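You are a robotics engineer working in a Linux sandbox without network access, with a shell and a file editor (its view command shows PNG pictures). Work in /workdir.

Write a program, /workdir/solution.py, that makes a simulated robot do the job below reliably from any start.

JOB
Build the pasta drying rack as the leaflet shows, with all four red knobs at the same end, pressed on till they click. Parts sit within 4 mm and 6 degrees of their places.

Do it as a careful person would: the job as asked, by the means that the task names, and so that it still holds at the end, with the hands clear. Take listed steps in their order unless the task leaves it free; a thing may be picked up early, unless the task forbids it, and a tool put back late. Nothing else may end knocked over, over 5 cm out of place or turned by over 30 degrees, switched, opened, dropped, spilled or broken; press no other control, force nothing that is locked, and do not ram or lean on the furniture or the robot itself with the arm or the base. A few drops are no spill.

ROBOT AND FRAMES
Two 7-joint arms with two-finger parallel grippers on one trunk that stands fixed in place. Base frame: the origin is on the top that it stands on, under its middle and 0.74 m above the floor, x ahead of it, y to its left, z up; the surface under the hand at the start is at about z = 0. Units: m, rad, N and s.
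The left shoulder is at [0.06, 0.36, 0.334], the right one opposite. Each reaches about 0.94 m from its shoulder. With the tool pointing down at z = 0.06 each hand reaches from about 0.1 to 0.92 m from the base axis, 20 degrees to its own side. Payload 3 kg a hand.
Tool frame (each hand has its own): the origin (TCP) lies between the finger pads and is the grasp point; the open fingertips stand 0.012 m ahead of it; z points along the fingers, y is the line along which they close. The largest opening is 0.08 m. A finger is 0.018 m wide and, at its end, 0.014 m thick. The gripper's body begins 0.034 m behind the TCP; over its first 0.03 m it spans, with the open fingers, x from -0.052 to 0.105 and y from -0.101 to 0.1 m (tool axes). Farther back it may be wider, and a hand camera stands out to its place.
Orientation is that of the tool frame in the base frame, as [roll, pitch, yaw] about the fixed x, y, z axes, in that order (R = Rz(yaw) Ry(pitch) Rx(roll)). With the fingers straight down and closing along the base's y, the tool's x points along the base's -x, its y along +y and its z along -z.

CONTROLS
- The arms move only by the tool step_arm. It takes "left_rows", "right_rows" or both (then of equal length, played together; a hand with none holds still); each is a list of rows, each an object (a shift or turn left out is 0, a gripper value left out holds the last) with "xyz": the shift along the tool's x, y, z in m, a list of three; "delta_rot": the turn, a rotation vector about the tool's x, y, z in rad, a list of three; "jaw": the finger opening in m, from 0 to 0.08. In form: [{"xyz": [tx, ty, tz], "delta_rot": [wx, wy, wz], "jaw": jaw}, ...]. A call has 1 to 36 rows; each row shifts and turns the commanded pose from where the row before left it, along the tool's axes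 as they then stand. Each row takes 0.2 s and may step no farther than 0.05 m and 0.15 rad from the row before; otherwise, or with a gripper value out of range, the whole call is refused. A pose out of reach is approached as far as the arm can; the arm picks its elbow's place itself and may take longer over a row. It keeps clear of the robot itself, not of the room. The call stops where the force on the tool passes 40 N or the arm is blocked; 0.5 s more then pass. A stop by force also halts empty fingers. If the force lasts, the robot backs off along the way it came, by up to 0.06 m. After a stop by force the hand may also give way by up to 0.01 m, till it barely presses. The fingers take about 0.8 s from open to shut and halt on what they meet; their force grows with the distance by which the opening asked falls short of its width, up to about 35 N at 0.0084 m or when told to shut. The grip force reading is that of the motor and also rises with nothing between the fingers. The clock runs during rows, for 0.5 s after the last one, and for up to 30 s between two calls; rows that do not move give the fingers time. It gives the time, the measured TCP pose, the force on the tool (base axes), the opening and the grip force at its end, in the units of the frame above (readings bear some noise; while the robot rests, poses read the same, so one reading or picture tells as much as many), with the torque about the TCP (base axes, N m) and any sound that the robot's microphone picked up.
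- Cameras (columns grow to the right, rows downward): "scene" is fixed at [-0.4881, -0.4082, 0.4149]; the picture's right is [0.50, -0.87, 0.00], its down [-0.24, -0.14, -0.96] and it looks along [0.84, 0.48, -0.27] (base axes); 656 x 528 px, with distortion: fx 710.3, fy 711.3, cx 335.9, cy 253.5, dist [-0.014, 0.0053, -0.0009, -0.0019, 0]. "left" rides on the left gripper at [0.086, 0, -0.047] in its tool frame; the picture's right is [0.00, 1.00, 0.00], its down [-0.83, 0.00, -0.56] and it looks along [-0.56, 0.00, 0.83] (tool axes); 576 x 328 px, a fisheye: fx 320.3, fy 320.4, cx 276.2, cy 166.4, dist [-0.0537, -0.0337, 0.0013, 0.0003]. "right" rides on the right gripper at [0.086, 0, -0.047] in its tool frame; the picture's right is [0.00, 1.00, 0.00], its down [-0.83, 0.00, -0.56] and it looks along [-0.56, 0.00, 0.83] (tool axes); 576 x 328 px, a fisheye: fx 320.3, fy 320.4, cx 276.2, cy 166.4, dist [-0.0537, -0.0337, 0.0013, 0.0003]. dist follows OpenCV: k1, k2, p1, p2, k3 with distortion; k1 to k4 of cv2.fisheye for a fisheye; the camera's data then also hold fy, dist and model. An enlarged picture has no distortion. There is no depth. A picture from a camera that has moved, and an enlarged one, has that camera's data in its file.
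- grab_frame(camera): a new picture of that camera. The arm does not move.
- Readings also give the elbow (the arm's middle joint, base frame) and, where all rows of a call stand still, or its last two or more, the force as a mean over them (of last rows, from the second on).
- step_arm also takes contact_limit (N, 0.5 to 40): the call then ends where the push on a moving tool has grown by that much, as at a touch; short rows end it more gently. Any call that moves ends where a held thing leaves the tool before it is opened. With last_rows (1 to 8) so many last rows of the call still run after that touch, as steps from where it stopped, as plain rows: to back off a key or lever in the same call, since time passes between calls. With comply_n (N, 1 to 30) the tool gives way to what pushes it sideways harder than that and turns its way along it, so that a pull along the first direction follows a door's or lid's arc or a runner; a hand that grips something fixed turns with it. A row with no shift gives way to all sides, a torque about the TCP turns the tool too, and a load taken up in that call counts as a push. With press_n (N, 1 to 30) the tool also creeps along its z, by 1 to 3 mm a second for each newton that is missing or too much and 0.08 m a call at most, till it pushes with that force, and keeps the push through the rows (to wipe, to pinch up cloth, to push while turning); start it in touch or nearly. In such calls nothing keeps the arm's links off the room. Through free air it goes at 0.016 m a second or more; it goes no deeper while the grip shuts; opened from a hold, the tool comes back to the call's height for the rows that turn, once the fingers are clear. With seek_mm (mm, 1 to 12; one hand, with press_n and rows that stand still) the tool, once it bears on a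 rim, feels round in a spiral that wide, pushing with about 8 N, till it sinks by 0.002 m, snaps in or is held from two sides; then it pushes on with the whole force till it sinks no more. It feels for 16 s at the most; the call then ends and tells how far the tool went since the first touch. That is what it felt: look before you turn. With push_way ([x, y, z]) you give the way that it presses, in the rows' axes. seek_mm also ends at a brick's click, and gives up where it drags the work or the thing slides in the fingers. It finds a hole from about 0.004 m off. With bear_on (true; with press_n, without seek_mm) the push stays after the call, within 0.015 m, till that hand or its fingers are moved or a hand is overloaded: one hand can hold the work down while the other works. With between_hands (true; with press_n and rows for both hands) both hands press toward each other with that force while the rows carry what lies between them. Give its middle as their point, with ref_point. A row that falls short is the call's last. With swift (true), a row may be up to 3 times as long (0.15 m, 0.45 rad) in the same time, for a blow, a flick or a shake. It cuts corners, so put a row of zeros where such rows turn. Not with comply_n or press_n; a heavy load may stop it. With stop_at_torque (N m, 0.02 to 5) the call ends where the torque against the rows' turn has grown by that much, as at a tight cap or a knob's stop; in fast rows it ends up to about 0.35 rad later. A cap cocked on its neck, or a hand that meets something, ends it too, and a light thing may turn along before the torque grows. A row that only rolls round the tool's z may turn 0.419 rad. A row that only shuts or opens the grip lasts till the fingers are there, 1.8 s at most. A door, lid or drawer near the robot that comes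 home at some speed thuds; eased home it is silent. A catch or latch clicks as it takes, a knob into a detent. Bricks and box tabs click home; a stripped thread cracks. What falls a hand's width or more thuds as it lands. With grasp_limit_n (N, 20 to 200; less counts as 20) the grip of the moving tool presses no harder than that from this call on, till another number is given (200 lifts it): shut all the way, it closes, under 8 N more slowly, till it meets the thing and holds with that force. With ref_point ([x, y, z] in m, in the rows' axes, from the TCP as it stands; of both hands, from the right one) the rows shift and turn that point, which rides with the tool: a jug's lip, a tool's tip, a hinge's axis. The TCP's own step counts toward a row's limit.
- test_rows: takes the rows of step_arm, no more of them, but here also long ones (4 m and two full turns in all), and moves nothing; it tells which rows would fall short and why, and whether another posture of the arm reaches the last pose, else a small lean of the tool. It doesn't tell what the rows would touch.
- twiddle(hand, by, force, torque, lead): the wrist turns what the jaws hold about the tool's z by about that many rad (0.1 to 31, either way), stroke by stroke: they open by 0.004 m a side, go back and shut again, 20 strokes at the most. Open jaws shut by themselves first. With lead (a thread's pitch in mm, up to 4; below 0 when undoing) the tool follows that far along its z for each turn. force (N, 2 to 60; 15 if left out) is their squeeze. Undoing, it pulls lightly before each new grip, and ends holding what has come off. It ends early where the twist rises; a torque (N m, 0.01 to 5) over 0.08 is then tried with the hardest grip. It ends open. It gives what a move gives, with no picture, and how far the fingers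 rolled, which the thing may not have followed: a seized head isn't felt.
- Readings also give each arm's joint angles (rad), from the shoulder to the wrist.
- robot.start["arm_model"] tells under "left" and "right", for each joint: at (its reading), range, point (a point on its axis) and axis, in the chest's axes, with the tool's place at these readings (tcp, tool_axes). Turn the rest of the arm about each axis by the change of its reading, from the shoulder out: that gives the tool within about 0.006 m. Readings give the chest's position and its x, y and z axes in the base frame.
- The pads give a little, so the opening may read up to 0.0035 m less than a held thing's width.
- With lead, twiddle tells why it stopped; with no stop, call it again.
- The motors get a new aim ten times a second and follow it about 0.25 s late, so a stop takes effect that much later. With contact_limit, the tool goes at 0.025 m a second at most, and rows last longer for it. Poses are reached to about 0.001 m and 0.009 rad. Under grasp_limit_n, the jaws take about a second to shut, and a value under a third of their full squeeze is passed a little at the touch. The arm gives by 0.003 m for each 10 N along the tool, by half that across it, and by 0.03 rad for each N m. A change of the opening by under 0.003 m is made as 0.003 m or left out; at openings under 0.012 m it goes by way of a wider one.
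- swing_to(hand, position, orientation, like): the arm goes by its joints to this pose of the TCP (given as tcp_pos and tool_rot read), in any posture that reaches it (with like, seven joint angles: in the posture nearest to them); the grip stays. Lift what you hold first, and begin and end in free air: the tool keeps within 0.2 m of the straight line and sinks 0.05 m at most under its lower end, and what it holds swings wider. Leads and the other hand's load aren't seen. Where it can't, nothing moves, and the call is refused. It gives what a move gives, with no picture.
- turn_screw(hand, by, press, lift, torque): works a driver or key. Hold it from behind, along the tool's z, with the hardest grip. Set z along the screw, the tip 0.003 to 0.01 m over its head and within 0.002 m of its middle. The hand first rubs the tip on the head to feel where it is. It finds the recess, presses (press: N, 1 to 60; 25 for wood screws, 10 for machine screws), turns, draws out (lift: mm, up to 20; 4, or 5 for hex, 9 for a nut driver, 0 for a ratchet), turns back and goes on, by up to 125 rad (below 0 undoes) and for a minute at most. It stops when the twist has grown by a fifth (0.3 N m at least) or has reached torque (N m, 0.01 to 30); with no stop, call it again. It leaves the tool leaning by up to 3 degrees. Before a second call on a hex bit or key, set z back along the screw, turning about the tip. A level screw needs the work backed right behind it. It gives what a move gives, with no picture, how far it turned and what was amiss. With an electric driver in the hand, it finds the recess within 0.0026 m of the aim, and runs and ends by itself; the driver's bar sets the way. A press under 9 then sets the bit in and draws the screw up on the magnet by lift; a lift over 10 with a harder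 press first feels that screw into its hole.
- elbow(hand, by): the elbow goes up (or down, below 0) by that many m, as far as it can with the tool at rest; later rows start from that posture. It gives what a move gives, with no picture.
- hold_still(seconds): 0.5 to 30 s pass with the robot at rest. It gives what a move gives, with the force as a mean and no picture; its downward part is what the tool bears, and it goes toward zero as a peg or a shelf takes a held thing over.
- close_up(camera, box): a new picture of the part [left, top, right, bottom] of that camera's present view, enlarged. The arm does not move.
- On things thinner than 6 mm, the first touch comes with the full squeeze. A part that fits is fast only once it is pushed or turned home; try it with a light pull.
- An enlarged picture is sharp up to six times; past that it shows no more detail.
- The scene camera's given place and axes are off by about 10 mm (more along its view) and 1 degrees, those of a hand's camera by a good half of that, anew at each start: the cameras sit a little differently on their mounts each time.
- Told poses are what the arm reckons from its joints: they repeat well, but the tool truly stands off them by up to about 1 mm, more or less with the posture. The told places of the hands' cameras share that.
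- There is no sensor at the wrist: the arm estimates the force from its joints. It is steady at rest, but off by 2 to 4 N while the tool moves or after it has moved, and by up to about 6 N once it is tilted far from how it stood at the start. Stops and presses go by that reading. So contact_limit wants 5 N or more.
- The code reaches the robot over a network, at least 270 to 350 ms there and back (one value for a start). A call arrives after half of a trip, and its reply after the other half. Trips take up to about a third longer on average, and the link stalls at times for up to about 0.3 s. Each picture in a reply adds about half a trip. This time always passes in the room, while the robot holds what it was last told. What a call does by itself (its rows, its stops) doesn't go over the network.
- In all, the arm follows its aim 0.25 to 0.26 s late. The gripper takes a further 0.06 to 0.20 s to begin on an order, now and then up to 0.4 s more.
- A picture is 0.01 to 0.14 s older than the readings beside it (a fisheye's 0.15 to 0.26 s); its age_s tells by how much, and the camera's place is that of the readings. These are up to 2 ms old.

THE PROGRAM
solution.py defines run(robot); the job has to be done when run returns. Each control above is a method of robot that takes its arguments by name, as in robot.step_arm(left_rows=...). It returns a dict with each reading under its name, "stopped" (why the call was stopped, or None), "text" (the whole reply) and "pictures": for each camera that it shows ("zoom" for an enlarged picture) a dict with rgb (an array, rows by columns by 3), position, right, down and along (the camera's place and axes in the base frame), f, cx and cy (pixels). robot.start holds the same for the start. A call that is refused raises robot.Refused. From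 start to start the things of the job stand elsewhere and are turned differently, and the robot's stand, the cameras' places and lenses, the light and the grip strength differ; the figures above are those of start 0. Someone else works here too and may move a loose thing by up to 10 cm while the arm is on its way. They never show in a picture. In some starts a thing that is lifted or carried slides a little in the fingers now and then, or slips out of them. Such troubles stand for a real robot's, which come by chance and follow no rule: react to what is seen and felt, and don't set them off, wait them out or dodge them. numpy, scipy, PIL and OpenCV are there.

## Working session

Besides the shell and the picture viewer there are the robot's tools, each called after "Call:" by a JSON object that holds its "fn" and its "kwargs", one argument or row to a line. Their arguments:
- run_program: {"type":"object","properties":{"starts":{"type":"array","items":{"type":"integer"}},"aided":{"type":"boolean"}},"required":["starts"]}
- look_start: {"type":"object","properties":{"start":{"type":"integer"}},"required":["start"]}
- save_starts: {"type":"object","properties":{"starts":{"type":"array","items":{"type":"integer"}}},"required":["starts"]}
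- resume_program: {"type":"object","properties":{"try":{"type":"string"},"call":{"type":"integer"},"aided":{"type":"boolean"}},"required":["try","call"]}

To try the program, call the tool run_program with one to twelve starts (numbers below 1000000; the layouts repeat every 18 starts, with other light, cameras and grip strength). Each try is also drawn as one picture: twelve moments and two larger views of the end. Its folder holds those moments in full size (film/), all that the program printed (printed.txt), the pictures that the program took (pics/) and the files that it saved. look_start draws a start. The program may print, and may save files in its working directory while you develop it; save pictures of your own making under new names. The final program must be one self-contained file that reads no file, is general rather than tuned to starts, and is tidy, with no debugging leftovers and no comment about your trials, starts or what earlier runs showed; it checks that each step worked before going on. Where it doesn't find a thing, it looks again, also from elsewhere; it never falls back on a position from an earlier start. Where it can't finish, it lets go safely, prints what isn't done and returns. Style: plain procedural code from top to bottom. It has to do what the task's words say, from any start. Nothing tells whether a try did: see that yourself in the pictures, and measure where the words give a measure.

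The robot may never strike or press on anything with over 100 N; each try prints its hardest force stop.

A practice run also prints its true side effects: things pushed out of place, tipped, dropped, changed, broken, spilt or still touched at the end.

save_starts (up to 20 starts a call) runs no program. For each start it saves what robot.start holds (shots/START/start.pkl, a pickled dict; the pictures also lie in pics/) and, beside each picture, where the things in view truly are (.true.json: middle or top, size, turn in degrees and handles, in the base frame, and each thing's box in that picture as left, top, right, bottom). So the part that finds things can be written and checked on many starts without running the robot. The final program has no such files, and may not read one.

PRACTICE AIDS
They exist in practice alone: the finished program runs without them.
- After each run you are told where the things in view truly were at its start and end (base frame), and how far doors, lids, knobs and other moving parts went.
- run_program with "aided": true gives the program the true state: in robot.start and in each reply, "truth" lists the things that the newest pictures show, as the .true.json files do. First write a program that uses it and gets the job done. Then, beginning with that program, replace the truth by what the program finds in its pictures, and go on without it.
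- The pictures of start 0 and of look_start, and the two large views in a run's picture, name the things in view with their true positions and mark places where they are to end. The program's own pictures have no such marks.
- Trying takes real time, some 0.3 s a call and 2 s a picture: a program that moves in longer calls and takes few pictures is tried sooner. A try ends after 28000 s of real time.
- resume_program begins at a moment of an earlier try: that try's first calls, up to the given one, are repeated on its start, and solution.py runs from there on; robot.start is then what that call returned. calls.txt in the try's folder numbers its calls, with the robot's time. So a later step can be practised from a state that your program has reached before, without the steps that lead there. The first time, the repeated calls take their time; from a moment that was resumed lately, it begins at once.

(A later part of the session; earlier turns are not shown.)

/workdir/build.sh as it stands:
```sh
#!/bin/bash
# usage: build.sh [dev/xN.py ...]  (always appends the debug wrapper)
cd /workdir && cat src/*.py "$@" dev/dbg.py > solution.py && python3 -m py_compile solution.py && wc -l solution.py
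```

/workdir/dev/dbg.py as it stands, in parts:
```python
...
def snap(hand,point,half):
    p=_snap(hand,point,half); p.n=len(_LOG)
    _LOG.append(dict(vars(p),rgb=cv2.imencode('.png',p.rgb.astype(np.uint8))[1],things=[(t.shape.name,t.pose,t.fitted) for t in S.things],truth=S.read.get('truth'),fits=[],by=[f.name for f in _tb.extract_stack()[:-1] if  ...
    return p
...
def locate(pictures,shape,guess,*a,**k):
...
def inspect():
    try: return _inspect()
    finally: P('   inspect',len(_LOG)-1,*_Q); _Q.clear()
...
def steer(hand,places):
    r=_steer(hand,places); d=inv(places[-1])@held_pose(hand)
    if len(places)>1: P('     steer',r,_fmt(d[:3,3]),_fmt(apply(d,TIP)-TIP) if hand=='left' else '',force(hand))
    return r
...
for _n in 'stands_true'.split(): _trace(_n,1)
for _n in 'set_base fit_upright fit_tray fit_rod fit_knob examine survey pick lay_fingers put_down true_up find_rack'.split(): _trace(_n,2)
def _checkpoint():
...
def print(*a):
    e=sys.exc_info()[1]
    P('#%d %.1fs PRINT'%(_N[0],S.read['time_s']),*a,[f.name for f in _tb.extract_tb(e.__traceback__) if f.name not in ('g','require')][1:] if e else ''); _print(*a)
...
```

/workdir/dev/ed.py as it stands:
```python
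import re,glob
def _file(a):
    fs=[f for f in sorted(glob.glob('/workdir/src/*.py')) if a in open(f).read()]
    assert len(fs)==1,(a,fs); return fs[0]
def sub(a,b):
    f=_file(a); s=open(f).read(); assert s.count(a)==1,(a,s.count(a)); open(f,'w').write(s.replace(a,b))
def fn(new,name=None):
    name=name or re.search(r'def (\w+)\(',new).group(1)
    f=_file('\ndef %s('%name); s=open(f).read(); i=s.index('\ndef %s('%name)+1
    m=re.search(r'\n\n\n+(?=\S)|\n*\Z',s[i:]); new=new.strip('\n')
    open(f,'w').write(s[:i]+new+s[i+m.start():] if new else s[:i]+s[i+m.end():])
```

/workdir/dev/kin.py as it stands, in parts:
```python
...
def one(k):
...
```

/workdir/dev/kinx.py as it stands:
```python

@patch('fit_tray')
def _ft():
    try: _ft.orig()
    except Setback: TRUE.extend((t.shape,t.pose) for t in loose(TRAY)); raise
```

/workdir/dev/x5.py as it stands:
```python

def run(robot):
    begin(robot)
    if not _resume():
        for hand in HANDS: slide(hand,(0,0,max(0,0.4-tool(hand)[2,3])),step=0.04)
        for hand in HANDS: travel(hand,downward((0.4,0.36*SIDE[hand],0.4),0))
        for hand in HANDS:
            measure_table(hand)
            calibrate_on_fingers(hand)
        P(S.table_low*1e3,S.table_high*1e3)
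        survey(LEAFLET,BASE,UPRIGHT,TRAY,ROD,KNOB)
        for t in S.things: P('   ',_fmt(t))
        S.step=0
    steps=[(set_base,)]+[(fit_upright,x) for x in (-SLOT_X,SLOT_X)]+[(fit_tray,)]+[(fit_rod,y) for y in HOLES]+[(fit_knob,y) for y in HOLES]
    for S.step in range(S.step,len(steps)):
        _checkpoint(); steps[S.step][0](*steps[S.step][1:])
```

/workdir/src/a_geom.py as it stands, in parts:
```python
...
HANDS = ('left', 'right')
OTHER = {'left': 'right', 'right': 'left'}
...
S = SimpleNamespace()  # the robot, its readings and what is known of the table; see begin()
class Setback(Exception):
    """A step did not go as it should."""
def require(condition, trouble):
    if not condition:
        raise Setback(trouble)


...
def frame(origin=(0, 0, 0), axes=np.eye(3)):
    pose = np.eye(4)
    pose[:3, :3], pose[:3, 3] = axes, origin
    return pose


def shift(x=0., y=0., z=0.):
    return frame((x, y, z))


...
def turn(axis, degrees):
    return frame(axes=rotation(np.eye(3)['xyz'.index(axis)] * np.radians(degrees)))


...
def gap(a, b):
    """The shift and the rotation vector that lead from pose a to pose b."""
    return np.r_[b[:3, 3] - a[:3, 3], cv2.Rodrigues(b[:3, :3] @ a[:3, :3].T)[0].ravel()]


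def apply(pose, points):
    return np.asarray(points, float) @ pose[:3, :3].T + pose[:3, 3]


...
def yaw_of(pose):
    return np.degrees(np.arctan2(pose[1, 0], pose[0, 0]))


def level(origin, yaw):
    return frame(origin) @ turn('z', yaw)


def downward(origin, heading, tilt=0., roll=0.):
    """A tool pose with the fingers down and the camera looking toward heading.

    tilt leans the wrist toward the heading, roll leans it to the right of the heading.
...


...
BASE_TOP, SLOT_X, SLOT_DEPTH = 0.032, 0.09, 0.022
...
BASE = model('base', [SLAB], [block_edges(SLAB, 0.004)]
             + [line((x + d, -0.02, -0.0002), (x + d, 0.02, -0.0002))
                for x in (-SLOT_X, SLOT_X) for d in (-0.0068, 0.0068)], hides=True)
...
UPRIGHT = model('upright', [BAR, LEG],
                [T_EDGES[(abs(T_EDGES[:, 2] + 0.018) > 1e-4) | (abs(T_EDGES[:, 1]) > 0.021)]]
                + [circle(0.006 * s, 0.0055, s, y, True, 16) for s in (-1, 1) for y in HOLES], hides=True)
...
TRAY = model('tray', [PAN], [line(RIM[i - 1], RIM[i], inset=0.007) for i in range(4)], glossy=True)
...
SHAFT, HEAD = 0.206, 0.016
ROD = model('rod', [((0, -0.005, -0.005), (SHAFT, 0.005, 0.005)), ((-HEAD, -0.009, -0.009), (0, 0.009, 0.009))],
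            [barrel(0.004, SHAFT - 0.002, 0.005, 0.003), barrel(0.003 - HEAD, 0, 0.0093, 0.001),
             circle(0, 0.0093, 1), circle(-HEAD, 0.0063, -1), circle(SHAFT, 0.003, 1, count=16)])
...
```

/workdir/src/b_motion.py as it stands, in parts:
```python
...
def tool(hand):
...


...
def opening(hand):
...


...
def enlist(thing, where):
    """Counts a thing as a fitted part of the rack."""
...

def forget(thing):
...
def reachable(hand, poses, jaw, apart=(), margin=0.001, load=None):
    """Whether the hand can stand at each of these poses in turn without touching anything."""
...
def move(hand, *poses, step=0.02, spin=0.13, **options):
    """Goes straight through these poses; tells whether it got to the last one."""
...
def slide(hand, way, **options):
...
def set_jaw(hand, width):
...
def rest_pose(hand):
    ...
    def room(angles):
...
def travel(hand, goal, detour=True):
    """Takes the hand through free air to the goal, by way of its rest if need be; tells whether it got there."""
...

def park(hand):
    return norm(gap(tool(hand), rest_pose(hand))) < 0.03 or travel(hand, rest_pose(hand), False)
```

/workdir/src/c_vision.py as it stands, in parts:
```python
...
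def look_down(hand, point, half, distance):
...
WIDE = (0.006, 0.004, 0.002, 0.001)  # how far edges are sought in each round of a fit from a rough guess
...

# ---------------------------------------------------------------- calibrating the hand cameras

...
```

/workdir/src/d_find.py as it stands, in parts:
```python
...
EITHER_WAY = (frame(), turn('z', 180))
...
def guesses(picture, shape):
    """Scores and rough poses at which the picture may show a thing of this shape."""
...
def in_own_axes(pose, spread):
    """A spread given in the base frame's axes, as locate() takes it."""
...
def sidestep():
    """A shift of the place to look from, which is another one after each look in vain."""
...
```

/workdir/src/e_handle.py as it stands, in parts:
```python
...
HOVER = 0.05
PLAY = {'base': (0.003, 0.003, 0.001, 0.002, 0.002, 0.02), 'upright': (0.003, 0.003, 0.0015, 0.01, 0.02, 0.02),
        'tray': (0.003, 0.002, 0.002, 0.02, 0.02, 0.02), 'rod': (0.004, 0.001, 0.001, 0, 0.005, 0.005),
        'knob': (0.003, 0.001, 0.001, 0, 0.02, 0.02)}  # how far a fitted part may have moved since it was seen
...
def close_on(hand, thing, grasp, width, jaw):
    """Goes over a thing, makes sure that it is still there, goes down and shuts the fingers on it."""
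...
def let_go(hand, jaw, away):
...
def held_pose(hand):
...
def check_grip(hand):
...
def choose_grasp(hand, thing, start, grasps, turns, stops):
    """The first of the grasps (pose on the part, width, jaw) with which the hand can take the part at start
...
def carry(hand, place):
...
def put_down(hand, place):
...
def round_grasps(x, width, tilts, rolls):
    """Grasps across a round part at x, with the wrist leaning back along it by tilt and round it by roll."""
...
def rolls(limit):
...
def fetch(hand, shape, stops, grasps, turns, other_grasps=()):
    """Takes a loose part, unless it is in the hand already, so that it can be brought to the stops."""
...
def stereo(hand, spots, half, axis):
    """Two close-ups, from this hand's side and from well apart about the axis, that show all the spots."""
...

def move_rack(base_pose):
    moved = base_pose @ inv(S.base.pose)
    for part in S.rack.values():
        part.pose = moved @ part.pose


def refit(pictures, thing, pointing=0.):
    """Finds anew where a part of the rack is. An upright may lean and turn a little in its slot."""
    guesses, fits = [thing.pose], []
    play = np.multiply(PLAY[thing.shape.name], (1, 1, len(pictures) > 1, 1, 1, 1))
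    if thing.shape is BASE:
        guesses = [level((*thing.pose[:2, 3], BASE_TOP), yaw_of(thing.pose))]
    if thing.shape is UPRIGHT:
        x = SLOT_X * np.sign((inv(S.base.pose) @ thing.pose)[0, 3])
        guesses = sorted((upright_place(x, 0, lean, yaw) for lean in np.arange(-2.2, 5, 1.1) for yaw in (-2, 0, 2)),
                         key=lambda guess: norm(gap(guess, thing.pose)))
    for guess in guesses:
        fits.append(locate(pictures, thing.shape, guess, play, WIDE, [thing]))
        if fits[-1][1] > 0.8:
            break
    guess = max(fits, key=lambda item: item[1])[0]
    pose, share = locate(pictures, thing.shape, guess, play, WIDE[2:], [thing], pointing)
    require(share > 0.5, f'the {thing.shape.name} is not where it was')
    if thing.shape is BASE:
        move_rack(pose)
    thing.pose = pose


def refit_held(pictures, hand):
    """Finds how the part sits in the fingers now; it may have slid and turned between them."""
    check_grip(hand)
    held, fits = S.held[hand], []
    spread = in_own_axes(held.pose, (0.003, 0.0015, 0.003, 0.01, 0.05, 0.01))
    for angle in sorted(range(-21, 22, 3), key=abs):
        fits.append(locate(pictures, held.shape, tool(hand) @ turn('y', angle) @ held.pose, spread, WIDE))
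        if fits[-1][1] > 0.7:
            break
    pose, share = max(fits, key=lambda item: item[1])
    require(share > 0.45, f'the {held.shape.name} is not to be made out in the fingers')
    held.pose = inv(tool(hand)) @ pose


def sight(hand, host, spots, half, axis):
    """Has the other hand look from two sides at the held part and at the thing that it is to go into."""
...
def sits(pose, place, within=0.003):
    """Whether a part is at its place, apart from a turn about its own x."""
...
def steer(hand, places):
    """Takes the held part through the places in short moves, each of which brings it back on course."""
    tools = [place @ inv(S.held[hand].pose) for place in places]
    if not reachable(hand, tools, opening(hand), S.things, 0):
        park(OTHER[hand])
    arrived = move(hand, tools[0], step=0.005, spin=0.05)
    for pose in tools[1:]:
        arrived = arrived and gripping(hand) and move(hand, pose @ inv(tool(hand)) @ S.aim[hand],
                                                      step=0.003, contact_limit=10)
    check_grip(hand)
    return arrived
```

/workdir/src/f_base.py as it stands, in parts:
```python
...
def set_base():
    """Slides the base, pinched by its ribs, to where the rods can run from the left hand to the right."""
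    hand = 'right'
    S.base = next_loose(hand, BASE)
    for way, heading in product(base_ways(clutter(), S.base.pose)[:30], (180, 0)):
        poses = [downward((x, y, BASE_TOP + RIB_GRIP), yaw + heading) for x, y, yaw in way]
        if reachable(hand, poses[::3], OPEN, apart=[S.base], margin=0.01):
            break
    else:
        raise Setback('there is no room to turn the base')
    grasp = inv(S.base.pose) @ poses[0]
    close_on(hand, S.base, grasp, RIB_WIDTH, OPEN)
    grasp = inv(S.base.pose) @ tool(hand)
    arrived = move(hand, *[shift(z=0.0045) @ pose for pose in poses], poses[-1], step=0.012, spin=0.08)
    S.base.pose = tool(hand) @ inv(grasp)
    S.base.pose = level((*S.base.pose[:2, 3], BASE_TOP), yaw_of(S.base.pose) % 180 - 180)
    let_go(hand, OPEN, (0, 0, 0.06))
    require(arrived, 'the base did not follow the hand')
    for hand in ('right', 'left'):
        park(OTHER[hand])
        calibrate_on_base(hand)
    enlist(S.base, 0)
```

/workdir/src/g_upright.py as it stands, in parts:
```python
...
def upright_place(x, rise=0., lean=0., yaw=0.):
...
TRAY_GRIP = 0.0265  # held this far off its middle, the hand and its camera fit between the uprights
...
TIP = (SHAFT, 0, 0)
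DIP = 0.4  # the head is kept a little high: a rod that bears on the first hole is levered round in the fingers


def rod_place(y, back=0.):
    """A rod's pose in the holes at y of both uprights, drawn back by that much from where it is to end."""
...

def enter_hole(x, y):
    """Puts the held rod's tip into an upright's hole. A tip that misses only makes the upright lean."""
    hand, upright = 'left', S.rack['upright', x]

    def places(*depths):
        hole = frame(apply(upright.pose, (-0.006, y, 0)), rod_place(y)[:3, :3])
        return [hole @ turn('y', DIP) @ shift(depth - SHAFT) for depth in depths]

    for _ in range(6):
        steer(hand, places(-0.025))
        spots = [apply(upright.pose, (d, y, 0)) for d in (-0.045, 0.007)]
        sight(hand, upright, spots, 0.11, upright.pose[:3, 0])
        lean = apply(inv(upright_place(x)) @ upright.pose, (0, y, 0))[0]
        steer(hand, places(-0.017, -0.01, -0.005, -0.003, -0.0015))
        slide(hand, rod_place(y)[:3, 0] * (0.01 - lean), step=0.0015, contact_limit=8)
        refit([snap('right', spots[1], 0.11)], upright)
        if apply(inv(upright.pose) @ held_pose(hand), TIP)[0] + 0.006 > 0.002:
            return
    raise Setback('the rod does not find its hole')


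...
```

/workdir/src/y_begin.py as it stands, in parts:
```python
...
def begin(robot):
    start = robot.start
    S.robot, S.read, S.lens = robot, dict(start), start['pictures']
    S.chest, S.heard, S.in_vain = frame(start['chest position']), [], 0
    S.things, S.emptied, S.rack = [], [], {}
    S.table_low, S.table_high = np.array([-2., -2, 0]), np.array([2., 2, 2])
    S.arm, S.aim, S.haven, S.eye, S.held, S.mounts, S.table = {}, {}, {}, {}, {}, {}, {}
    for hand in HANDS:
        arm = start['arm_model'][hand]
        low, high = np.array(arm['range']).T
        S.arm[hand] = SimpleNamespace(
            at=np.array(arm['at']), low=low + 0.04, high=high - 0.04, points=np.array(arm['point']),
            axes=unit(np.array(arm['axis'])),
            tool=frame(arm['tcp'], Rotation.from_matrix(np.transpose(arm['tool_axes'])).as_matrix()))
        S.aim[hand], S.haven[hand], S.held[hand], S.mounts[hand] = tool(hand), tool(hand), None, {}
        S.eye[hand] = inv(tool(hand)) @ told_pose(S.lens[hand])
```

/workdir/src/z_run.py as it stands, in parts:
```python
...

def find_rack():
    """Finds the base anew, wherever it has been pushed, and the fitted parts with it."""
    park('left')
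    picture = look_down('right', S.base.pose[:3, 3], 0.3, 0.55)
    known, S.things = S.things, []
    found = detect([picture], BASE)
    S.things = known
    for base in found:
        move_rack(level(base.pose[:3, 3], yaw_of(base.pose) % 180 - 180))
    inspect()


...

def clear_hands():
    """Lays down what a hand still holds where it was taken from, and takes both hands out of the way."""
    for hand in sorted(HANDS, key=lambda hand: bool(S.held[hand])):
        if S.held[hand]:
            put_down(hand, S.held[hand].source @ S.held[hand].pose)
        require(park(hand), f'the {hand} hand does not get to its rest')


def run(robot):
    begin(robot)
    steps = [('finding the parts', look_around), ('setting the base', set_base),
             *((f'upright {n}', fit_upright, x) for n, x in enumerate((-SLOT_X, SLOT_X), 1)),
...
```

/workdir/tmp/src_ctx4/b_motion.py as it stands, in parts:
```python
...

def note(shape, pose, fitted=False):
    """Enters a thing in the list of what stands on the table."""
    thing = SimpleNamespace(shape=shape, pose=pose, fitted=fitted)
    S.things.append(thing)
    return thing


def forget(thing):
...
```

View /workdir/runs/024_start41/film.png

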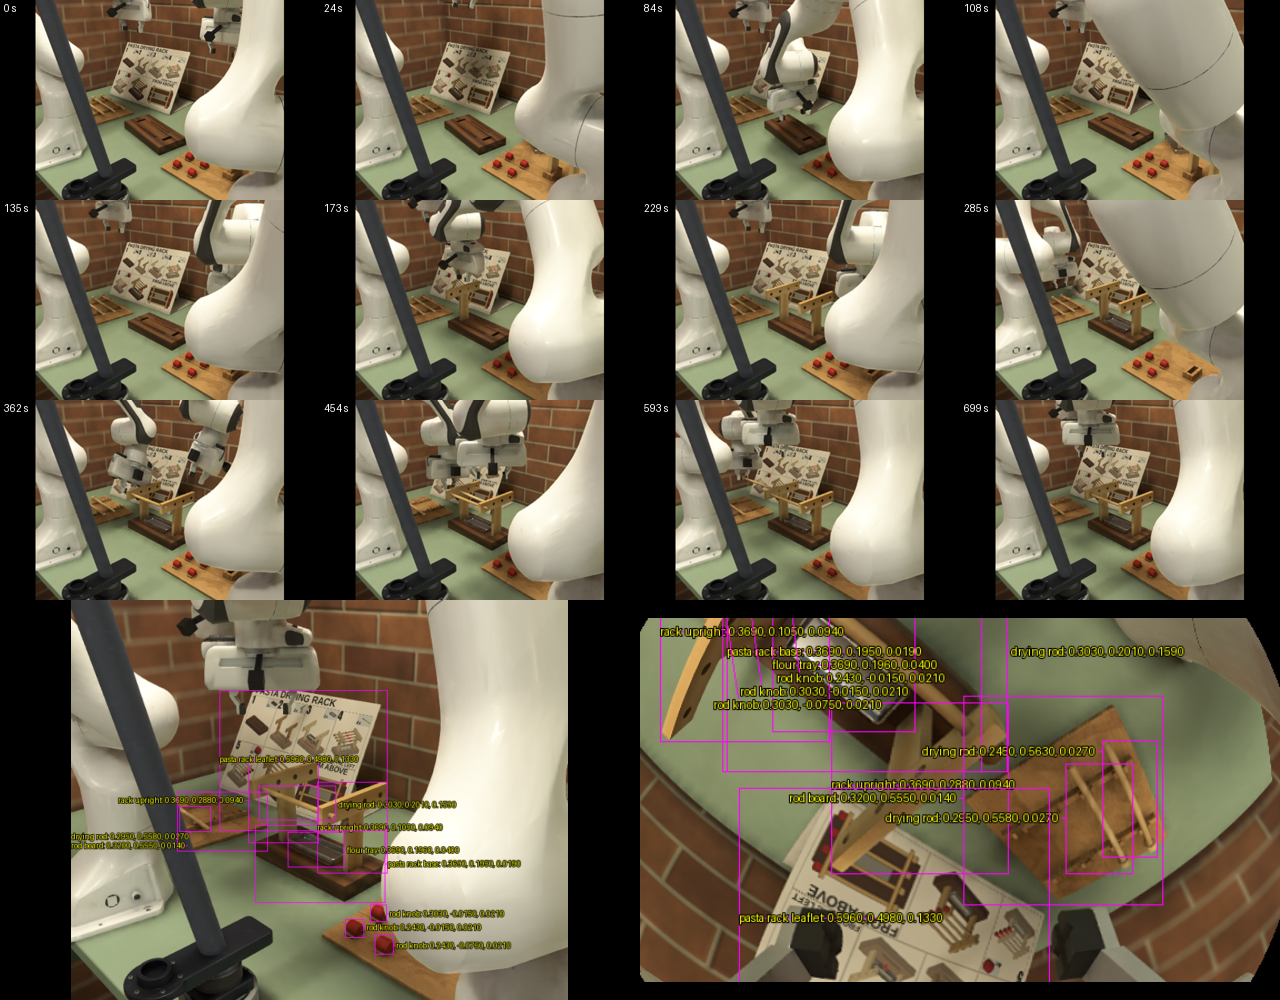

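```bash
cd /workdir && cp -r src tmp/src_ctx5 && cat > tmp/e1.py <<'EOF'
import sys; sys.path.insert(0,'dev')
from ed import *
fn('''
def park(hand):
    """Takes a hand to its rest, after the other one if that is in the way; tells whether it got there."""
    def go(which):
        rest = rest_pose(which)
        return norm(gap(tool(which), rest)) < 0.03 or (
            reachable(which, [rest], opening(which), load=S.held[which]) and travel(which, rest, False))

    return go(hand) or (go(OTHER[hand]) and go(hand))
''')
sub('''# ---------------------------------------------------------------- calibrating the hand cameras''','''def best_fit(pictures, shape, trials, spread, apart=()):
    """Locates a part from each of the trial poses in turn till one fits well; gives the best pose and its share."""
    fits = []
    for guess in trials:
        fits.append(locate(pictures, shape, guess, spread, WIDE, apart))
        if fits[-1][1] > 0.85:
            break
    return max(fits, key=lambda item: item[1])


# ---------------------------------------------------------------- calibrating the hand cameras''')
fn('''
def move_rack(base_pose):
    moved = base_pose @ inv(S.base.pose)
    for thing in S.things:
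        if thing.fitted:
            thing.pose = moved @ thing.pose


def crosswise(pose):
    """The pose of a base that lies flat at this place, with its x to the robot's right."""
    return level((*pose[:2, 3], BASE_TOP), yaw_of(pose) % 180 - 180)
''')
fn('''
def refit(pictures, thing, pointing=0.):
    """Finds anew where a part of the rack is. The base may have slid; an upright may lean and turn in its slot."""
    trials, play = [thing.pose], np.multiply(PLAY[thing.shape.name], (1, 1, len(pictures) > 1, 1, 1, 1))
    if thing.shape is BASE:
        trials = [crosswise(thing.pose) @ shift(0.007 * n) for n in range(-3, 4)]
    if thing.shape is UPRIGHT:
        x = SLOT_X * np.sign((inv(S.base.pose) @ thing.pose)[0, 3])
        trials = [upright_place(x, 0, lean, yaw) for lean in np.arange(-2.2, 6, 1.1) for yaw in (-2, 0, 2)]
    trials.sort(key=lambda trial: norm(gap(trial, thing.pose)))
    guess, _ = best_fit(pictures, thing.shape, trials, play, [thing])
    pose, share = locate(pictures, thing.shape, guess, play, WIDE[2:], [thing], pointing)
    require(share > 0.5, f'the {thing.shape.name} is not where it was')
    if thing.shape is BASE:
        move_rack(pose)
    thing.pose = pose
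''')
fn('''
def refit_held(pictures, hand):
    """Finds how the part sits in the fingers now; it may have slid and turned between them."""
    check_grip(hand)
    held = S.held[hand]
    trials = [tool(hand) @ turn('y', angle) @ held.pose for angle in sorted(range(-21, 22, 3), key=abs)]
    pose, share = best_fit(pictures, held.shape, trials, in_own_axes(held.pose, (0.003, 0.0015, 0.003, 0.01, 0.05, 0.01)))
    require(share > 0.45, f'the {held.shape.name} is not to be made out in the fingers')
    held.pose = inv(tool(hand)) @ pose
''')
fn('''
def take_hold(hand, thing, choice):
    grasp, width, jaw, spin = choice
    close_on(hand, thing, grasp, width, jaw)
    in_hand = inv(tool(hand)) @ thing.pose
    centred = shift(y=-(in_hand @ grasp)[1, 3]) @ in_hand @ spin
    S.held[hand] = SimpleNamespace(shape=thing.shape, pose=centred, width=width, jaw=jaw, source=tool(hand))


def pick(hand, thing, choice):
    take_hold(hand, thing, choice)
    forget(thing)
    S.emptied.append(thing)
    lifted = slide(hand, (0, 0, HOVER), step=0.008)
    check_grip(hand)
    require(lifted, f'the {thing.shape.name} is stuck')
''','pick')
sub('''    S.base.pose = tool(hand) @ inv(grasp)
    S.base.pose = level((*S.base.pose[:2, 3], BASE_TOP), yaw_of(S.base.pose) % 180 - 180)
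''','''    S.base.pose = crosswise(tool(hand) @ inv(grasp))
''')
fn('''
def reach_between(hand, x, height):
    """Takes the hand down between the uprights, as near to x on the base as there is room."""
    x = np.sign(x) * np.clip(abs(x), TRAY_GRIP - 0.004, TRAY_GRIP + 0.004)
    down = S.base.pose @ downward((x, 0, height), 90 - 90 * np.sign(x))
    arrived = travel(hand, shift(z=0.17) @ down) and move(hand, shift(z=0.02) @ down, contact_limit=10)
    require(arrived, 'the way down between the uprights is blocked')
    move(hand, down, step=0.003, contact_limit=10)


def fit_tray():
    """Lays the tray between the base's ribs, and shifts it along them as long as it is off their middle."""
    hand, above = 'right', shift(z=0.17) @ S.base.pose
    grasps = [(way @ downward((TRAY_GRIP + off / 1000, 0, 0.018), 0), 0.05, 0.068)
              for off in sorted(range(-18, 19, 2), key=abs) for way in EITHER_WAY]
    fetch(hand, TRAY, [above], grasps, EITHER_WAY)
    carry(hand, above)
    x, _, height = inv(S.held[hand].pose)[:3, 3]
    reach_between(hand, x, height)
    check_grip(hand)
    tray = note(TRAY, held_pose(hand))
    for left_to_go in range(4, -1, -1):
        let_go(hand, 0.068, (0, 0, 0.18))
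        refit([inspect()], tray)
        if sits(tray.pose, S.base.pose, 0.002):
            return enlist(tray, 0)
        require(left_to_go, 'the tray is off its place')
        off = np.clip((inv(S.base.pose) @ tray.pose)[0, 3], -0.008, 0.008)
        reach_between(hand, np.sign(x) * TRAY_GRIP + off / 2, 0.02)
        set_jaw(hand, 0)
        slide(hand, -off * S.base.pose[:3, 0], step=0.002)
        tray.pose = frame(-off * S.base.pose[:3, 0]) @ tray.pose
''','fit_tray')
sub('''DIP = 0.4  # the head is kept a little high: a rod that bears on the first hole is levered round in the fingers
''','''BALANCE = 0.075  # drawn back this far, a rod rests in the first upright by itself
''')
fn('''
def hole_place(x, y):
    """The mouth of the hole at y in the upright at x, with its x along the rod that is to go in."""
    return frame(apply(S.rack['upright', x].pose, (-0.006, y, 0)), rod_place(y)[:3, :3])


def enter_hole(x, y):
    """Puts the held rod's tip into an upright's hole. A tip that misses only pushes the upright away."""
    hand, upright = 'left', S.rack['upright', x]

    def places(*depths):
        return [hole_place(x, y) @ shift(depth - SHAFT) for depth in depths]

    steer(hand, places(-0.025))
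    spots = apply(hole_place(x, y), [(-0.03, 0, 0), (0.013, 0, 0)])
    sight(hand, upright, spots, 0.11, upright.pose[:3, 0])
    lean = apply(inv(upright_place(x)) @ upright.pose, (0, y, 0))[0]
    steer(hand, places(-0.017, -0.01, -0.005, -0.003, -0.0015))
    push = rod_place(y)[:3, 0] * (0.013 - lean)
    slide(hand, push, step=0.0015, contact_limit=8)
    refit([snap('right', spots[1], 0.11)], upright)
    if apply(inv(hole_place(x, y)) @ held_pose(hand), TIP)[0] < 0.004:
        slide(hand, -push, step=0.003)
        raise Setback('the rod missed its hole')
''','enter_hole')
fn('''
def thread_rod(y):
    """Puts a rod through the first upright as far as it takes to balance, and lets go."""
    hand = 'left'
    fetch(hand, ROD, [rod_place(y, back) for back in (SHAFT + 0.03, 0.15, BALANCE)],
          round_grasps(0.06, 0.01, (0, 15, 30, 45), (0, 10, -10))
          + round_grasps(-0.008, 0.0186, (0, 15, 30, 45), (0, 10, -10)), rolls(50),
          [grasp for x in (0.11, 0.185) for grasp in round_grasps(x, 0.01, (0, -20, 20, -35, 35), (0,))])
    carry(hand, rod_place(y, SHAFT + 0.03))
    enter_hole(-SLOT_X, y)
    require(steer(hand, [rod_place(y, back) for back in (0.18, 0.13, 0.09, BALANCE)]), 'the rod sticks')
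    S.threaded = note(ROD, held_pose(hand), fitted=True)
    let_go(hand, 0.03, -0.04 * tool(hand)[:3, 2])


def find_threaded(y):
    """Finds how the threaded rod hangs in the first upright."""
    rod, hole = S.threaded, hole_place(-SLOT_X, y)
    pictures = stereo('right', apply(hole, [(0.04, 0, 0), (0.13, 0, 0)]), 0.15, hole[:3, 0])
    trials = [hole @ turn('y', dip) @ turn('z', yaw) @ shift((inv(hole) @ rod.pose)[0, 3])
              for yaw in (0, 3, -3) for dip in (0, 2, 4, 6, -2, -4, -6)]
    rod.pose, share = best_fit(pictures, ROD, trials, (0.004, 0.001, 0.001, 0, 0.02, 0.02))
    if share < 0.5:
        forget(rod)
        S.threaded = None
        raise Setback('the rod has come out of the upright')


def fit_rod(y):
    """Threads a rod, then takes it anew near its tip, where it can be guided into the second upright."""
    hand = 'left'
    inspect()
    if not S.threaded:
        thread_rod(y)
    find_threaded(y)
    rod = S.threaded
    choice = choose_grasp(hand, rod, rod.pose, round_grasps(0.16, 0.01, (0, 10, 20), (0, 10, -10)),
                          [frame()], [rod_place(y, 0.04), rod_place(y, 0.003)])
    require(choice, 'the threaded rod is out of reach')
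    take_hold(hand, rod, choice)
    try:
        enter_hole(SLOT_X, y)
        steer(hand, [rod_place(y, back) for back in (0.008, -0.001)])
    finally:
        rod.pose = held_pose(hand)
        let_go(hand, 0.03, (0, 0, HOVER))
    require(sits(rod.pose, rod_place(y), 0.008), 'the rod does not go all the way')
    rod.pose, S.threaded = rod_place(y), None
    enlist(rod, y)
''','fit_rod')
sub("    find_threaded(y)\n    rod = S.threaded\n","    find_threaded(y)\n    park('right')\n    rod = S.threaded\n")
fn('''
def note(shape, pose, fitted=False):
    """Enters a thing in the list of what stands on the table."""
    thing = SimpleNamespace(shape=shape, pose=pose, fitted=fitted)
    S.things.append(thing)
    return thing
''')
sub("S.things, S.emptied, S.rack = [], [], {}","S.things, S.emptied, S.rack, S.threaded = [], [], {}, None")
fn('''
def find_rack():
    """Finds the base anew, wherever it has been pushed, and the fitted parts with it."""
    park('left')
    picture, fits = look_down('right', S.base.pose[:3, 3] + sidestep(), 0.33, 0.55), []
    for guess in [S.base.pose] + [pose for _, pose in guesses(picture, BASE)]:
        move_rack(crosswise(guess))
        fits.append(locate([picture], BASE, S.base.pose, PLAY['base'], WIDE, [S.base]))
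    move_rack(max(fits, key=lambda item: item[1])[0])
    inspect()
''')
fn('''
def clear_hands():
    """Lays down what a hand still holds where it was taken from, and takes both hands out of the way."""
    for hand in sorted(HANDS, key=lambda hand: bool(S.held[hand])):
        try:
            if S.held[hand]:
                put_down(hand, S.held[hand].source @ S.held[hand].pose)
            require(park(hand), 'its way is blocked')
        except Setback as trouble:
            print(f'The {hand} hand is not at its rest: {trouble}.')
''')
sub('''    try:
        clear_hands()
    except Setback as trouble:
        print(f'The hands are not at rest: {trouble}.')
''','''    clear_hands()
''')
EOF
python3 tmp/e1.py && cat dev/kin.py
```

```text
# kinematic stand-in: python3 dev/kin.py LAYOUT... [-v]
import sys,os; os.environ['OMP_NUM_THREADS']='1'; os.environ['OPENBLAS_NUM_THREADS']='1'; sys.path.insert(0,'/workdir/dev')
from off import *
import time, traceback
cv2.setNumThreads(1)
LAY=pickle.load(open('/workdir/tmp/layouts.pkl','rb'))
def layout(k):
    L=LAY[k]; get=lambda n:[t for t in L if n in t['name']]
    def board(name,part,rel,dyaw):
        b=get(name)
        if b: return level((*b[0]['centre'][:2],0),b[0]['yaw'])
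        ps=get(part); yaw=(ps[0]['yaw']+dyaw)%180-180
        return level((*np.mean([p['centre'][:2] for p in ps],0),0),yaw)@shift(-rel)
    U=board('upright board','rack upright',.0775,0); R=board('rod board','drying rod',0,90)
    b=get('rack base')[0]; l=get('leaflet')[0]; t=get('tray')[0]
    th=[(LEAFLET,level((*l['centre'][:2],0),l['yaw'])@shift(y=-.096)),(BASE,level((*b['centre'][:2],BASE_TOP),b['yaw'])),(TRAY,level((*t['centre'][:2],.01),t['yaw']))]
    th+=[(UPRIGHT,U@shift(x,0,.16)) for x in (.045,.11)]+[(ROD,R@shift(-.095,y,.027)) for y in (-.075,-.025,.025,.075)]+[(KNOB,U@shift(x,y,.021)) for x in (-.1,-.04) for y in (-.085,-.025)]
    yh=np.clip(round((U[1,3]+.318)/.05)*.05,0,.2)+.628
    return th,U,R,yh,(.678 if k in (0,10) else .72)
class Robot:
    class Refused(Exception): pass
    def __init__(s,k): s.start=pickle.load(open('/workdir/shots/%d/start.pkl'%k,'rb')); s.n=0; s.worst=[]
    def at(s,h,q):
        p=forward(h,q)[0]; return {h+'_joint angles':q,h+'_tcp_pos':p[:3,3],h+'_tool_rot':Rotation.from_matrix(p[:3,:3]).as_euler('xyz')}
    def swing_to(s,hand,position,orientation,like):
        s.n+=1; return dict(s.at(hand,np.array(like)),stopped=None,text='')
    def hold_still(s,**k): return dict(stopped=None,text='')
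    def step_arm(s,**k):
        s.n+=1; out=dict(stopped=None,text='heard: snap' if 'left_rows' in k and 'right_rows' in k else '')
        for h in HANDS:
            p,q=tool(h),joints(h)
            for r in k.get(h+'_rows',[]):
                if 'jaw' in r: out[h+'_gripper_width']=r['jaw'] or W[0]
                p=p@twist(np.r_[r.get('xyz',[0]*3),r.get('delta_rot',[0]*3)])
                for i in range(30):
                    pose,pts,ax=forward(h,q); e=gap(pose,p)
                    if norm(e)<1e-6: break
                    J=np.vstack([np.cross(ax,pose[:3,3]-pts).T,ax.T]); q=np.clip(q+np.linalg.pinv(J)@e,S.arm[h].low-.03,S.arm[h].high+.03)
                if norm(e)>2e-3: OUT.append('   SHORT %s %.1f'%(h,norm(e)*1e3))
                if 'xyz' in r:
                    c=clearance(h,q,surroundings(h),opening(h))
                    if c<-.0005: s.worst.append((round(c*1e3,1),h[0]+':'+'/'.join([f.name for f in traceback.extract_stack() if f.name not in ('call','move','slide','step_arm','g')][-2:])+':'+min(why(h,q,opening(h)).items(),key=lambda kv:kv[1][0])[0][3:]))
            if h+'_rows' in k: out.update(s.at(h,q))
        return out
W=[0]; OUT=[]
def patch(name):
    def d(f): f.orig=G.get(name); G[name]=f; return f
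    return d
@patch('snap')
def _(hand,point,half): return SimpleNamespace(hand=hand,tool=tool(hand),pose=tool(hand)@S.eye[hand],hands=[hand_blocks(h) for h in HANDS])
@patch('locate')
def _(pictures,shape,guess,*a,**k): return guess,1.
@patch('fit')
def _(views,spread,reaches): return np.zeros(len(spread)),1.
@patch('calibrate_on_fingers')
def _(hand): return True
@patch('measure_table')
def _(hand): G['look_down'](hand,(.38,.36*SIDE[hand],0),.39,.55); S.table_high[:2]=CUR[4],CUR[3]; S.table_low[1]=CUR[3]-1.388
@patch('detect')
def _(pictures,shape,*a,**k): return [note(sh,p) for sh,p in TRUE if sh is shape and G['missing'](sh) and not any(t.shape is sh and norm(t.pose[:3,3]-p[:3,3])<.003 for t in S.things)]
@patch('clutter')
def _():
    base=S.base; G['look_down']('right',(.3,.09,0),.39,.55)
    pts=[apply(P_,np.vstack([skin([((-a,-b,0),(a,b,.01))],.02),block_edges(((-a,-b,0),(a,b,.01)),.006)[:,:3]])) for P_,a,b in ((CUR[1],.14,.12),(CUR[2],.135,.11))]
    pts+=[apply(t.pose,t.shape.edges[::3,:3]) for t in S.things if t is not base]
    pts+=[circle(0,.085,1,count=60)[:,[1,2,0]]+S.arm[h].points[0]*(1,1,0) for h in HANDS]+[circle(0,.05,1)[:,[1,2,0]]]
    pts=np.vstack(pts); return pts[pts[:,2]<.06,:2]
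@patch('close_on')
def _co(hand,thing,grasp,width,jaw,*a):
    W[0]=width
    try: _co.orig(hand,thing,grasp,width,jaw,*a)
    finally: W[0]=0
    TRUE[:]=[(s,p) for s,p in TRUE if not (s is thing.shape and norm(p[:3,3]-thing.pose[:3,3])<.003)]
@patch('put_down')
def _pd(hand,place):
    sh=S.held[hand].shape; _pd.orig(hand,place); TRUE.append((sh,place)); OUT.append('PUT%s'%np.rint([*place[:3,3]*1e3,yaw_of(place)]).astype(int).tolist())
@patch('looks_like')
def _(*a): return False
def eul(p): return np.rint(Rotation.from_matrix(p[:3,:3]).as_euler('xyz',degrees=True)).astype(int).tolist()
@patch('pick')
def _cg(hand,thing,r):
    _cg.orig(hand,thing,r)
    if r: OUT.append('%s %s%s%s'%(hand[0],thing.shape.name[0],eul(r[0]@turn('y',180)),eul(r[3])))
    return r
G['P']=lambda *a:None; G['_fmt']=lambda a:''; G['_FLIM']=[0]; G['_resume']=lambda:False; G['_checkpoint']=lambda:None; G['print']=lambda *a:OUT.append('PRINT '+' '.join(map(str,a)))
if os.path.exists('/workdir/dev/kinx.py'): exec(open('/workdir/dev/kinx.py').read())
if 'run' not in G: exec(open('/workdir/dev/x5.py').read(),G)
G['attempt'].__kwdefaults__['tries']=4
def one(k):
    global CUR,TRUE
    CUR=layout(k); TRUE=list(CUR[0]); OUT.clear(); r=Robot(k); t=time.time()
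    try: G['run'](r)
    except Setback as e: OUT.append('SETBACK %s %s'%(e,[f.name for f in traceback.extract_tb(e.__traceback__)][2:]))
    except Exception: OUT.append(traceback.format_exc())
    w={}
    for c,n in r.worst: w[n]=min(w.get(n,9),float(c))
    return '%d: %.0fs %d calls base %s %s\n   %s'%(k,time.time()-t,r.n,np.rint([*S.base.pose[:2,3]*1e3,yaw_of(S.base.pose)]) if getattr(S,'base',None) else None,w,' '.join(OUT).replace(', ',',').replace('][0,0,0]',']').replace('r k[0,0,180]','K'))
if __name__=='__main__':
    from multiprocessing import Pool
    ks=[int(a) for a in sys.argv[1:]] or range(18)
    with Pool(os.cpu_count(),maxtasksperchild=1) as p:
        for o in p.imap(one,ks): print(o,flush=True)
```

```bash
cd /workdir && sed -i 's/s\/l r\\\[\[^ \]\*\/R\/g; //' kin.sh && cat kin.sh && ./kin.sh
```

```text
#!/bin/bash
cd /workdir; timeout 570 python3 dev/kin.py "$@" > tmp/kin.txt 2>&1
sed "s/r u\[[^ ]* //g; s/'l:slip_knob_on\/lay_fingers:things': -[012].[0-9], 'l:fit_knob\/slide_both:things': -[012].[0-9]//; s/PRINT The rack is built/OK/; s/l k\[[^ ]*/k/g; s/PUT[^ ]*/P/g" tmp/kin.txt | awk '/^[0-9]/{printf "\n%s",$0;next}{printf "%s",$0}' | cut -c1-480

0: 53s 473 calls base [350. 125. -90.] {'l:thread_rod/let_go:other': -15.9, 'r:stereo/travel:other': -2.0, 'l:fit_rod/let_go:other': -20.4, 'r:go/travel:other': -4.4, 'l:go/travel:other': -21.1, }   r t[0,0,0][0,0,180] l r[0,-15,0][30,0,0] l r[0,-15,0][20,0,0] l r[0,-15,0] l r[0,30,180] K K k P K k P K OK.
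1: 52s 446 calls base [370. 150. -90.] {'l:thread_rod/let_go:other': -9.7, 'l:fit_rod/let_go:other': -6.3, 'l:go/travel:other': -7.0, }   r t[0,0,180] l r[0,-15,0][20,0,0] l r[0,0,0][10,0,0] l r[0,-15,0] l r[0,-15,0] K K K k P K OK.
2: 69s 533 calls base [370.  35. -90.] {'l:fit_rod/let_go:other': -14.3, 'r:_pd/put_down:things': -1.7, 'r:put_down/let_go:things': -1.7}   r t[0,0,0][0,0,180] l r[0,-15,0][20,0,0] l r[0,-15,0][10,0,0] l r[0,30,180] r r[0,35,0][-10,0,0] P l r[0,30,180] k P K k P K k P K k P K OK.
3: 65s 542 calls base [370.  40. -90.] {'l:fit_rod/let_go:other': -14.3, 'l:_co/close_on:things': -2.8}   r t[0,0,0][0,0,180] l r[0,-15,0][20,0,0] l r[0,-15,0][10,0,0] l r[0,45,180] r r[0,0,0][-10,0,0] P l r[0,0,0] k P K k P K k P K k P K OK.
4: 49s 441 calls base [350. 105. -90.] {'l:thread_rod/let_go:other': -15.0, 'r:stereo/travel:other': -1.7, 'l:fit_rod/let_go:other': -11.1, 'l:go/travel:other': -12.0, 'l:_co/close_on:things': -2.8, }   r t[0,0,0][0,0,180] l r[10,-15,-3][40,0,0] l r[0,-15,0][10,0,0] l r[0,30,180] l r[0,45,180] K K K k P K OK.
5: 50s 437 calls base [370. 200. -90.] {'l:thread_rod/let_go:other': -16.6, 'r:stereo/travel:other': -8.1, 'l:fit_rod/let_go:other': -5.3, 'l:go/travel:other': -6.0, }   r t[0,0,0][0,0,180] l r[0,-15,0][20,0,0] l r[0,0,0][10,0,0] l r[0,0,0] l r[0,-15,0] K K K K OK.
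6: 50s 454 calls base [370. 110. -90.] {'l:fit_rod/let_go:other': -10.8, 'l:go/travel:other': -11.7, 'l:thread_rod/let_go:other': -3.7, 'l:_co/close_on:things': -2.8, }   r t[0,0,0][0,0,180] l r[0,-15,0][20,0,0] l r[0,-15,0][10,0,0] l r[0,45,180] l r[12,29,-174] K K k P K k P K OK.
7: 48s 457 calls base [370.  70. -90.] {'l:fit_rod/let_go:other': -12.8, 'l:_co/close_on:things': -2.8}   r t[0,0,0][0,0,180] l r[10,-15,-3][30,0,0] l r[0,-15,0][10,0,0] l r[0,45,180] l r[0,45,180] K K K k P K OK.
8: 52s 452 calls base [370. 135. -90.] {'l:fit_rod/let_go:other': -15.6, 'l:go/travel:other': -16.5, }   r t[0,0,0][0,0,180] l r[0,-15,0][20,0,0] l r[0,0,0][10,0,0] l r[0,-15,0] l r[0,30,180] K K K k P K OK.
9: 50s 429 calls base [370. 135. -90.] {'l:thread_rod/let_go:other': -8.1, 'l:fit_rod/let_go:other': -15.6, 'l:go/travel:other': -16.5, }   r t[0,0,0][0,0,180] l r[10,-15,-3][30,0,0] l r[0,0,0][10,0,0] l r[0,-15,0] l r[0,30,180] K K K K OK.
10: 55s 471 calls base [360. 175. -90.] {'l:thread_rod/let_go:other': -19.8, 'l:thread_rod/steer:other': -1.3, 'l:_co/close_on:things': -2.8, }   r t[0,0,0][0,0,180] l r[0,-15,0][20,0,0] l r[0,-15,0][10,0,0] l r[0,30,180] l r[0,45,180] K K k P K k P K OK.
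11: 51s 445 calls base [370. 150. -90.] {'l:thread_rod/let_go:other': -10.0, 'l:fit_rod/let_go:other': -6.5, 'l:go/travel:other': -7.2, 'l:_co/close_on:things': -2.8, }   r t[0,0,0][0,0,180] l r[0,-15,0][20,0,0] l r[0,0,0][10,0,0] l r[0,30,180] l r[0,45,180] K K K k P K OK.
12: 53s 483 calls base [390.  90. -85.] {'l:fit_rod/let_go:other': -11.6, 'l:_co/close_on:things': -2.8}   r t[0,0,0][0,0,180] l r[0,-15,0][20,0,0] l r[0,-15,0][10,0,0] l r[0,45,180] l r[0,45,180] K k P K k P K k P K OK.
13: 62s 532 calls base [370.  -0. -90.] {'l:fit_rod/let_go:other': -14.7, 'l:_co/close_on:things': -2.8, 'l:go/travel:other': -3.4}   r t[0,0,0][0,0,180] l r[10,-15,-3][30,0,0] l r[0,-15,0][10,0,0] l r[0,45,180] r r[0,0,0] P l r[10,0,0][10,0,0] k P K k P K k P K k P K OK.
14: 49s 424 calls base [370. 135. -85.] {'l:thread_rod/let_go:other': -9.6, 'l:fit_rod/let_go:other': -29.2, 'l:go/travel:other': -27.1, 'l:_co/close_on:things': -2.8, 'r:go/travel:other': -7.2, }   r t[0,0,0][0,0,180] l r[0,-15,0][30,0,0] l r[0,-15,0][20,0,0] l r[0,45,180] l r[0,45,180] K K K K OK.
15: 59s 502 calls base [370.  60. -90.] {'l:fit_rod/let_go:other': -13.6, 'l:_co/close_on:things': -2.8, 'l:thread_rod/let_go:things': -2.2, 'l:thread_rod/let_go:other': -6.7, 'r:stereo/travel:other': -3.5}   r t[0,0,0][0,0,180] l r[0,-15,0][20,0,0] l r[0,-15,0][10,0,0] l r[0,45,180] r r[0,0,0][-10,0,0] P l r[0,-15,0] K k P K k P K k P K OK.
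16: 56s 485 calls base [370.   5. -90.] {'l:fit_rod/let_go:other': -14.6, 'l:_co/close_on:things': -2.8, 'l:go/travel:other': -2.7}   r t[0,0,0][0,0,180] l r[0,-15,0][20,0,0] l r[0,-15,0][10,0,0] l r[0,30,180] l r[0,45,180] K k P K k P K k P K OK.
17: 53s 482 calls base [350. 100. -90.] {'l:fit_rod/let_go:other': -11.5, 'l:go/travel:other': -12.4, 'l:_co/close_on:things': -2.8, }   r t[0,0,180] l r[0,-15,0][30,0,0] l r[0,30,180][10,0,0] l r[0,45,180] l r[12,29,-174] K k P K k P K k P K OK.
```

```bash
cd /workdir && cat > tmp/e2.py <<'EOF'
import sys; sys.path.insert(0,'dev')
from ed import *
fn('''
def make_way(hand, poses):
    """Sends the other hand to its rest if it stands too near these poses of this one."""
    if not reachable(hand, poses, opening(hand), S.things, 0):
        park(OTHER[hand])


def let_go(hand, jaw, away):
    set_jaw(hand, jaw)
    S.held[hand] = None
    make_way(hand, [frame(away) @ S.aim[hand]])
    slide(hand, away, step=0.012)
    S.haven[hand] = S.aim[hand]
''','let_go')
sub('''    if not reachable(hand, tools, opening(hand), S.things, 0):
        park(OTHER[hand])
    arrived''','''    make_way(hand, tools)
    arrived''')
sub('''          round_grasps(0.06, 0.01, (0, 15, 30, 45), (0, 10, -10))
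          + round_grasps(-0.008, 0.0186, (0, 15, 30, 45), (0, 10, -10)), rolls(50),
          [grasp for x in (0.11, 0.185) for grasp in round_grasps(x, 0.01, (0, -20, 20, -35, 35), (0,))])
''','''          by_shaft + by_head, rolls(50), anyhow)
''')
sub('''    fetch(hand, ROD, [rod_place(y, back) for back in (SHAFT + 0.03, 0.15, BALANCE)],
          by_shaft''','''    by_shaft = round_grasps(0.06, 0.01, (0, 15, 30), (0, 10, -10))
    by_head = round_grasps(-0.0115, 0.0186, (10, 20, 30, 45, 0), (0, 10, -10))
    anyhow = [grasp for x in (0.11, 0.185) for grasp in round_grasps(x, 0.01, (0, -20, 20, -35, 35), (0,))]
    stops = [rod_place(y, back) for back in (SHAFT + 0.03, 0.15, BALANCE)]
    fetch(hand, ROD, stops, by_shaft''')
EOF
python3 tmp/e2.py && ./kin.sh 0 14 && sed -i "s/put_down true_up find_rack'/put_down true_up find_rack find_threaded'/" dev/dbg.py && ./build.sh
```

```text
0: 51s 476 calls base [350. 125. -90.] {'r:go/travel:other': -3.3, }   r t[0,0,0][0,0,180] l r[0,-15,0][30,0,0] l r[0,-15,0][20,0,0] l r[0,-15,0] l r[0,30,180] K K k P K k P K OK.
14: 47s 427 calls base [370. 135. -85.] {'r:go/travel:other': -2.6, }   r t[0,0,0][0,0,180] l r[0,-15,0][30,0,0] l r[0,-15,0][20,0,0] l r[12,29,-174] l r[0,45,180] K K K K OK.
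1643 solution.py
```

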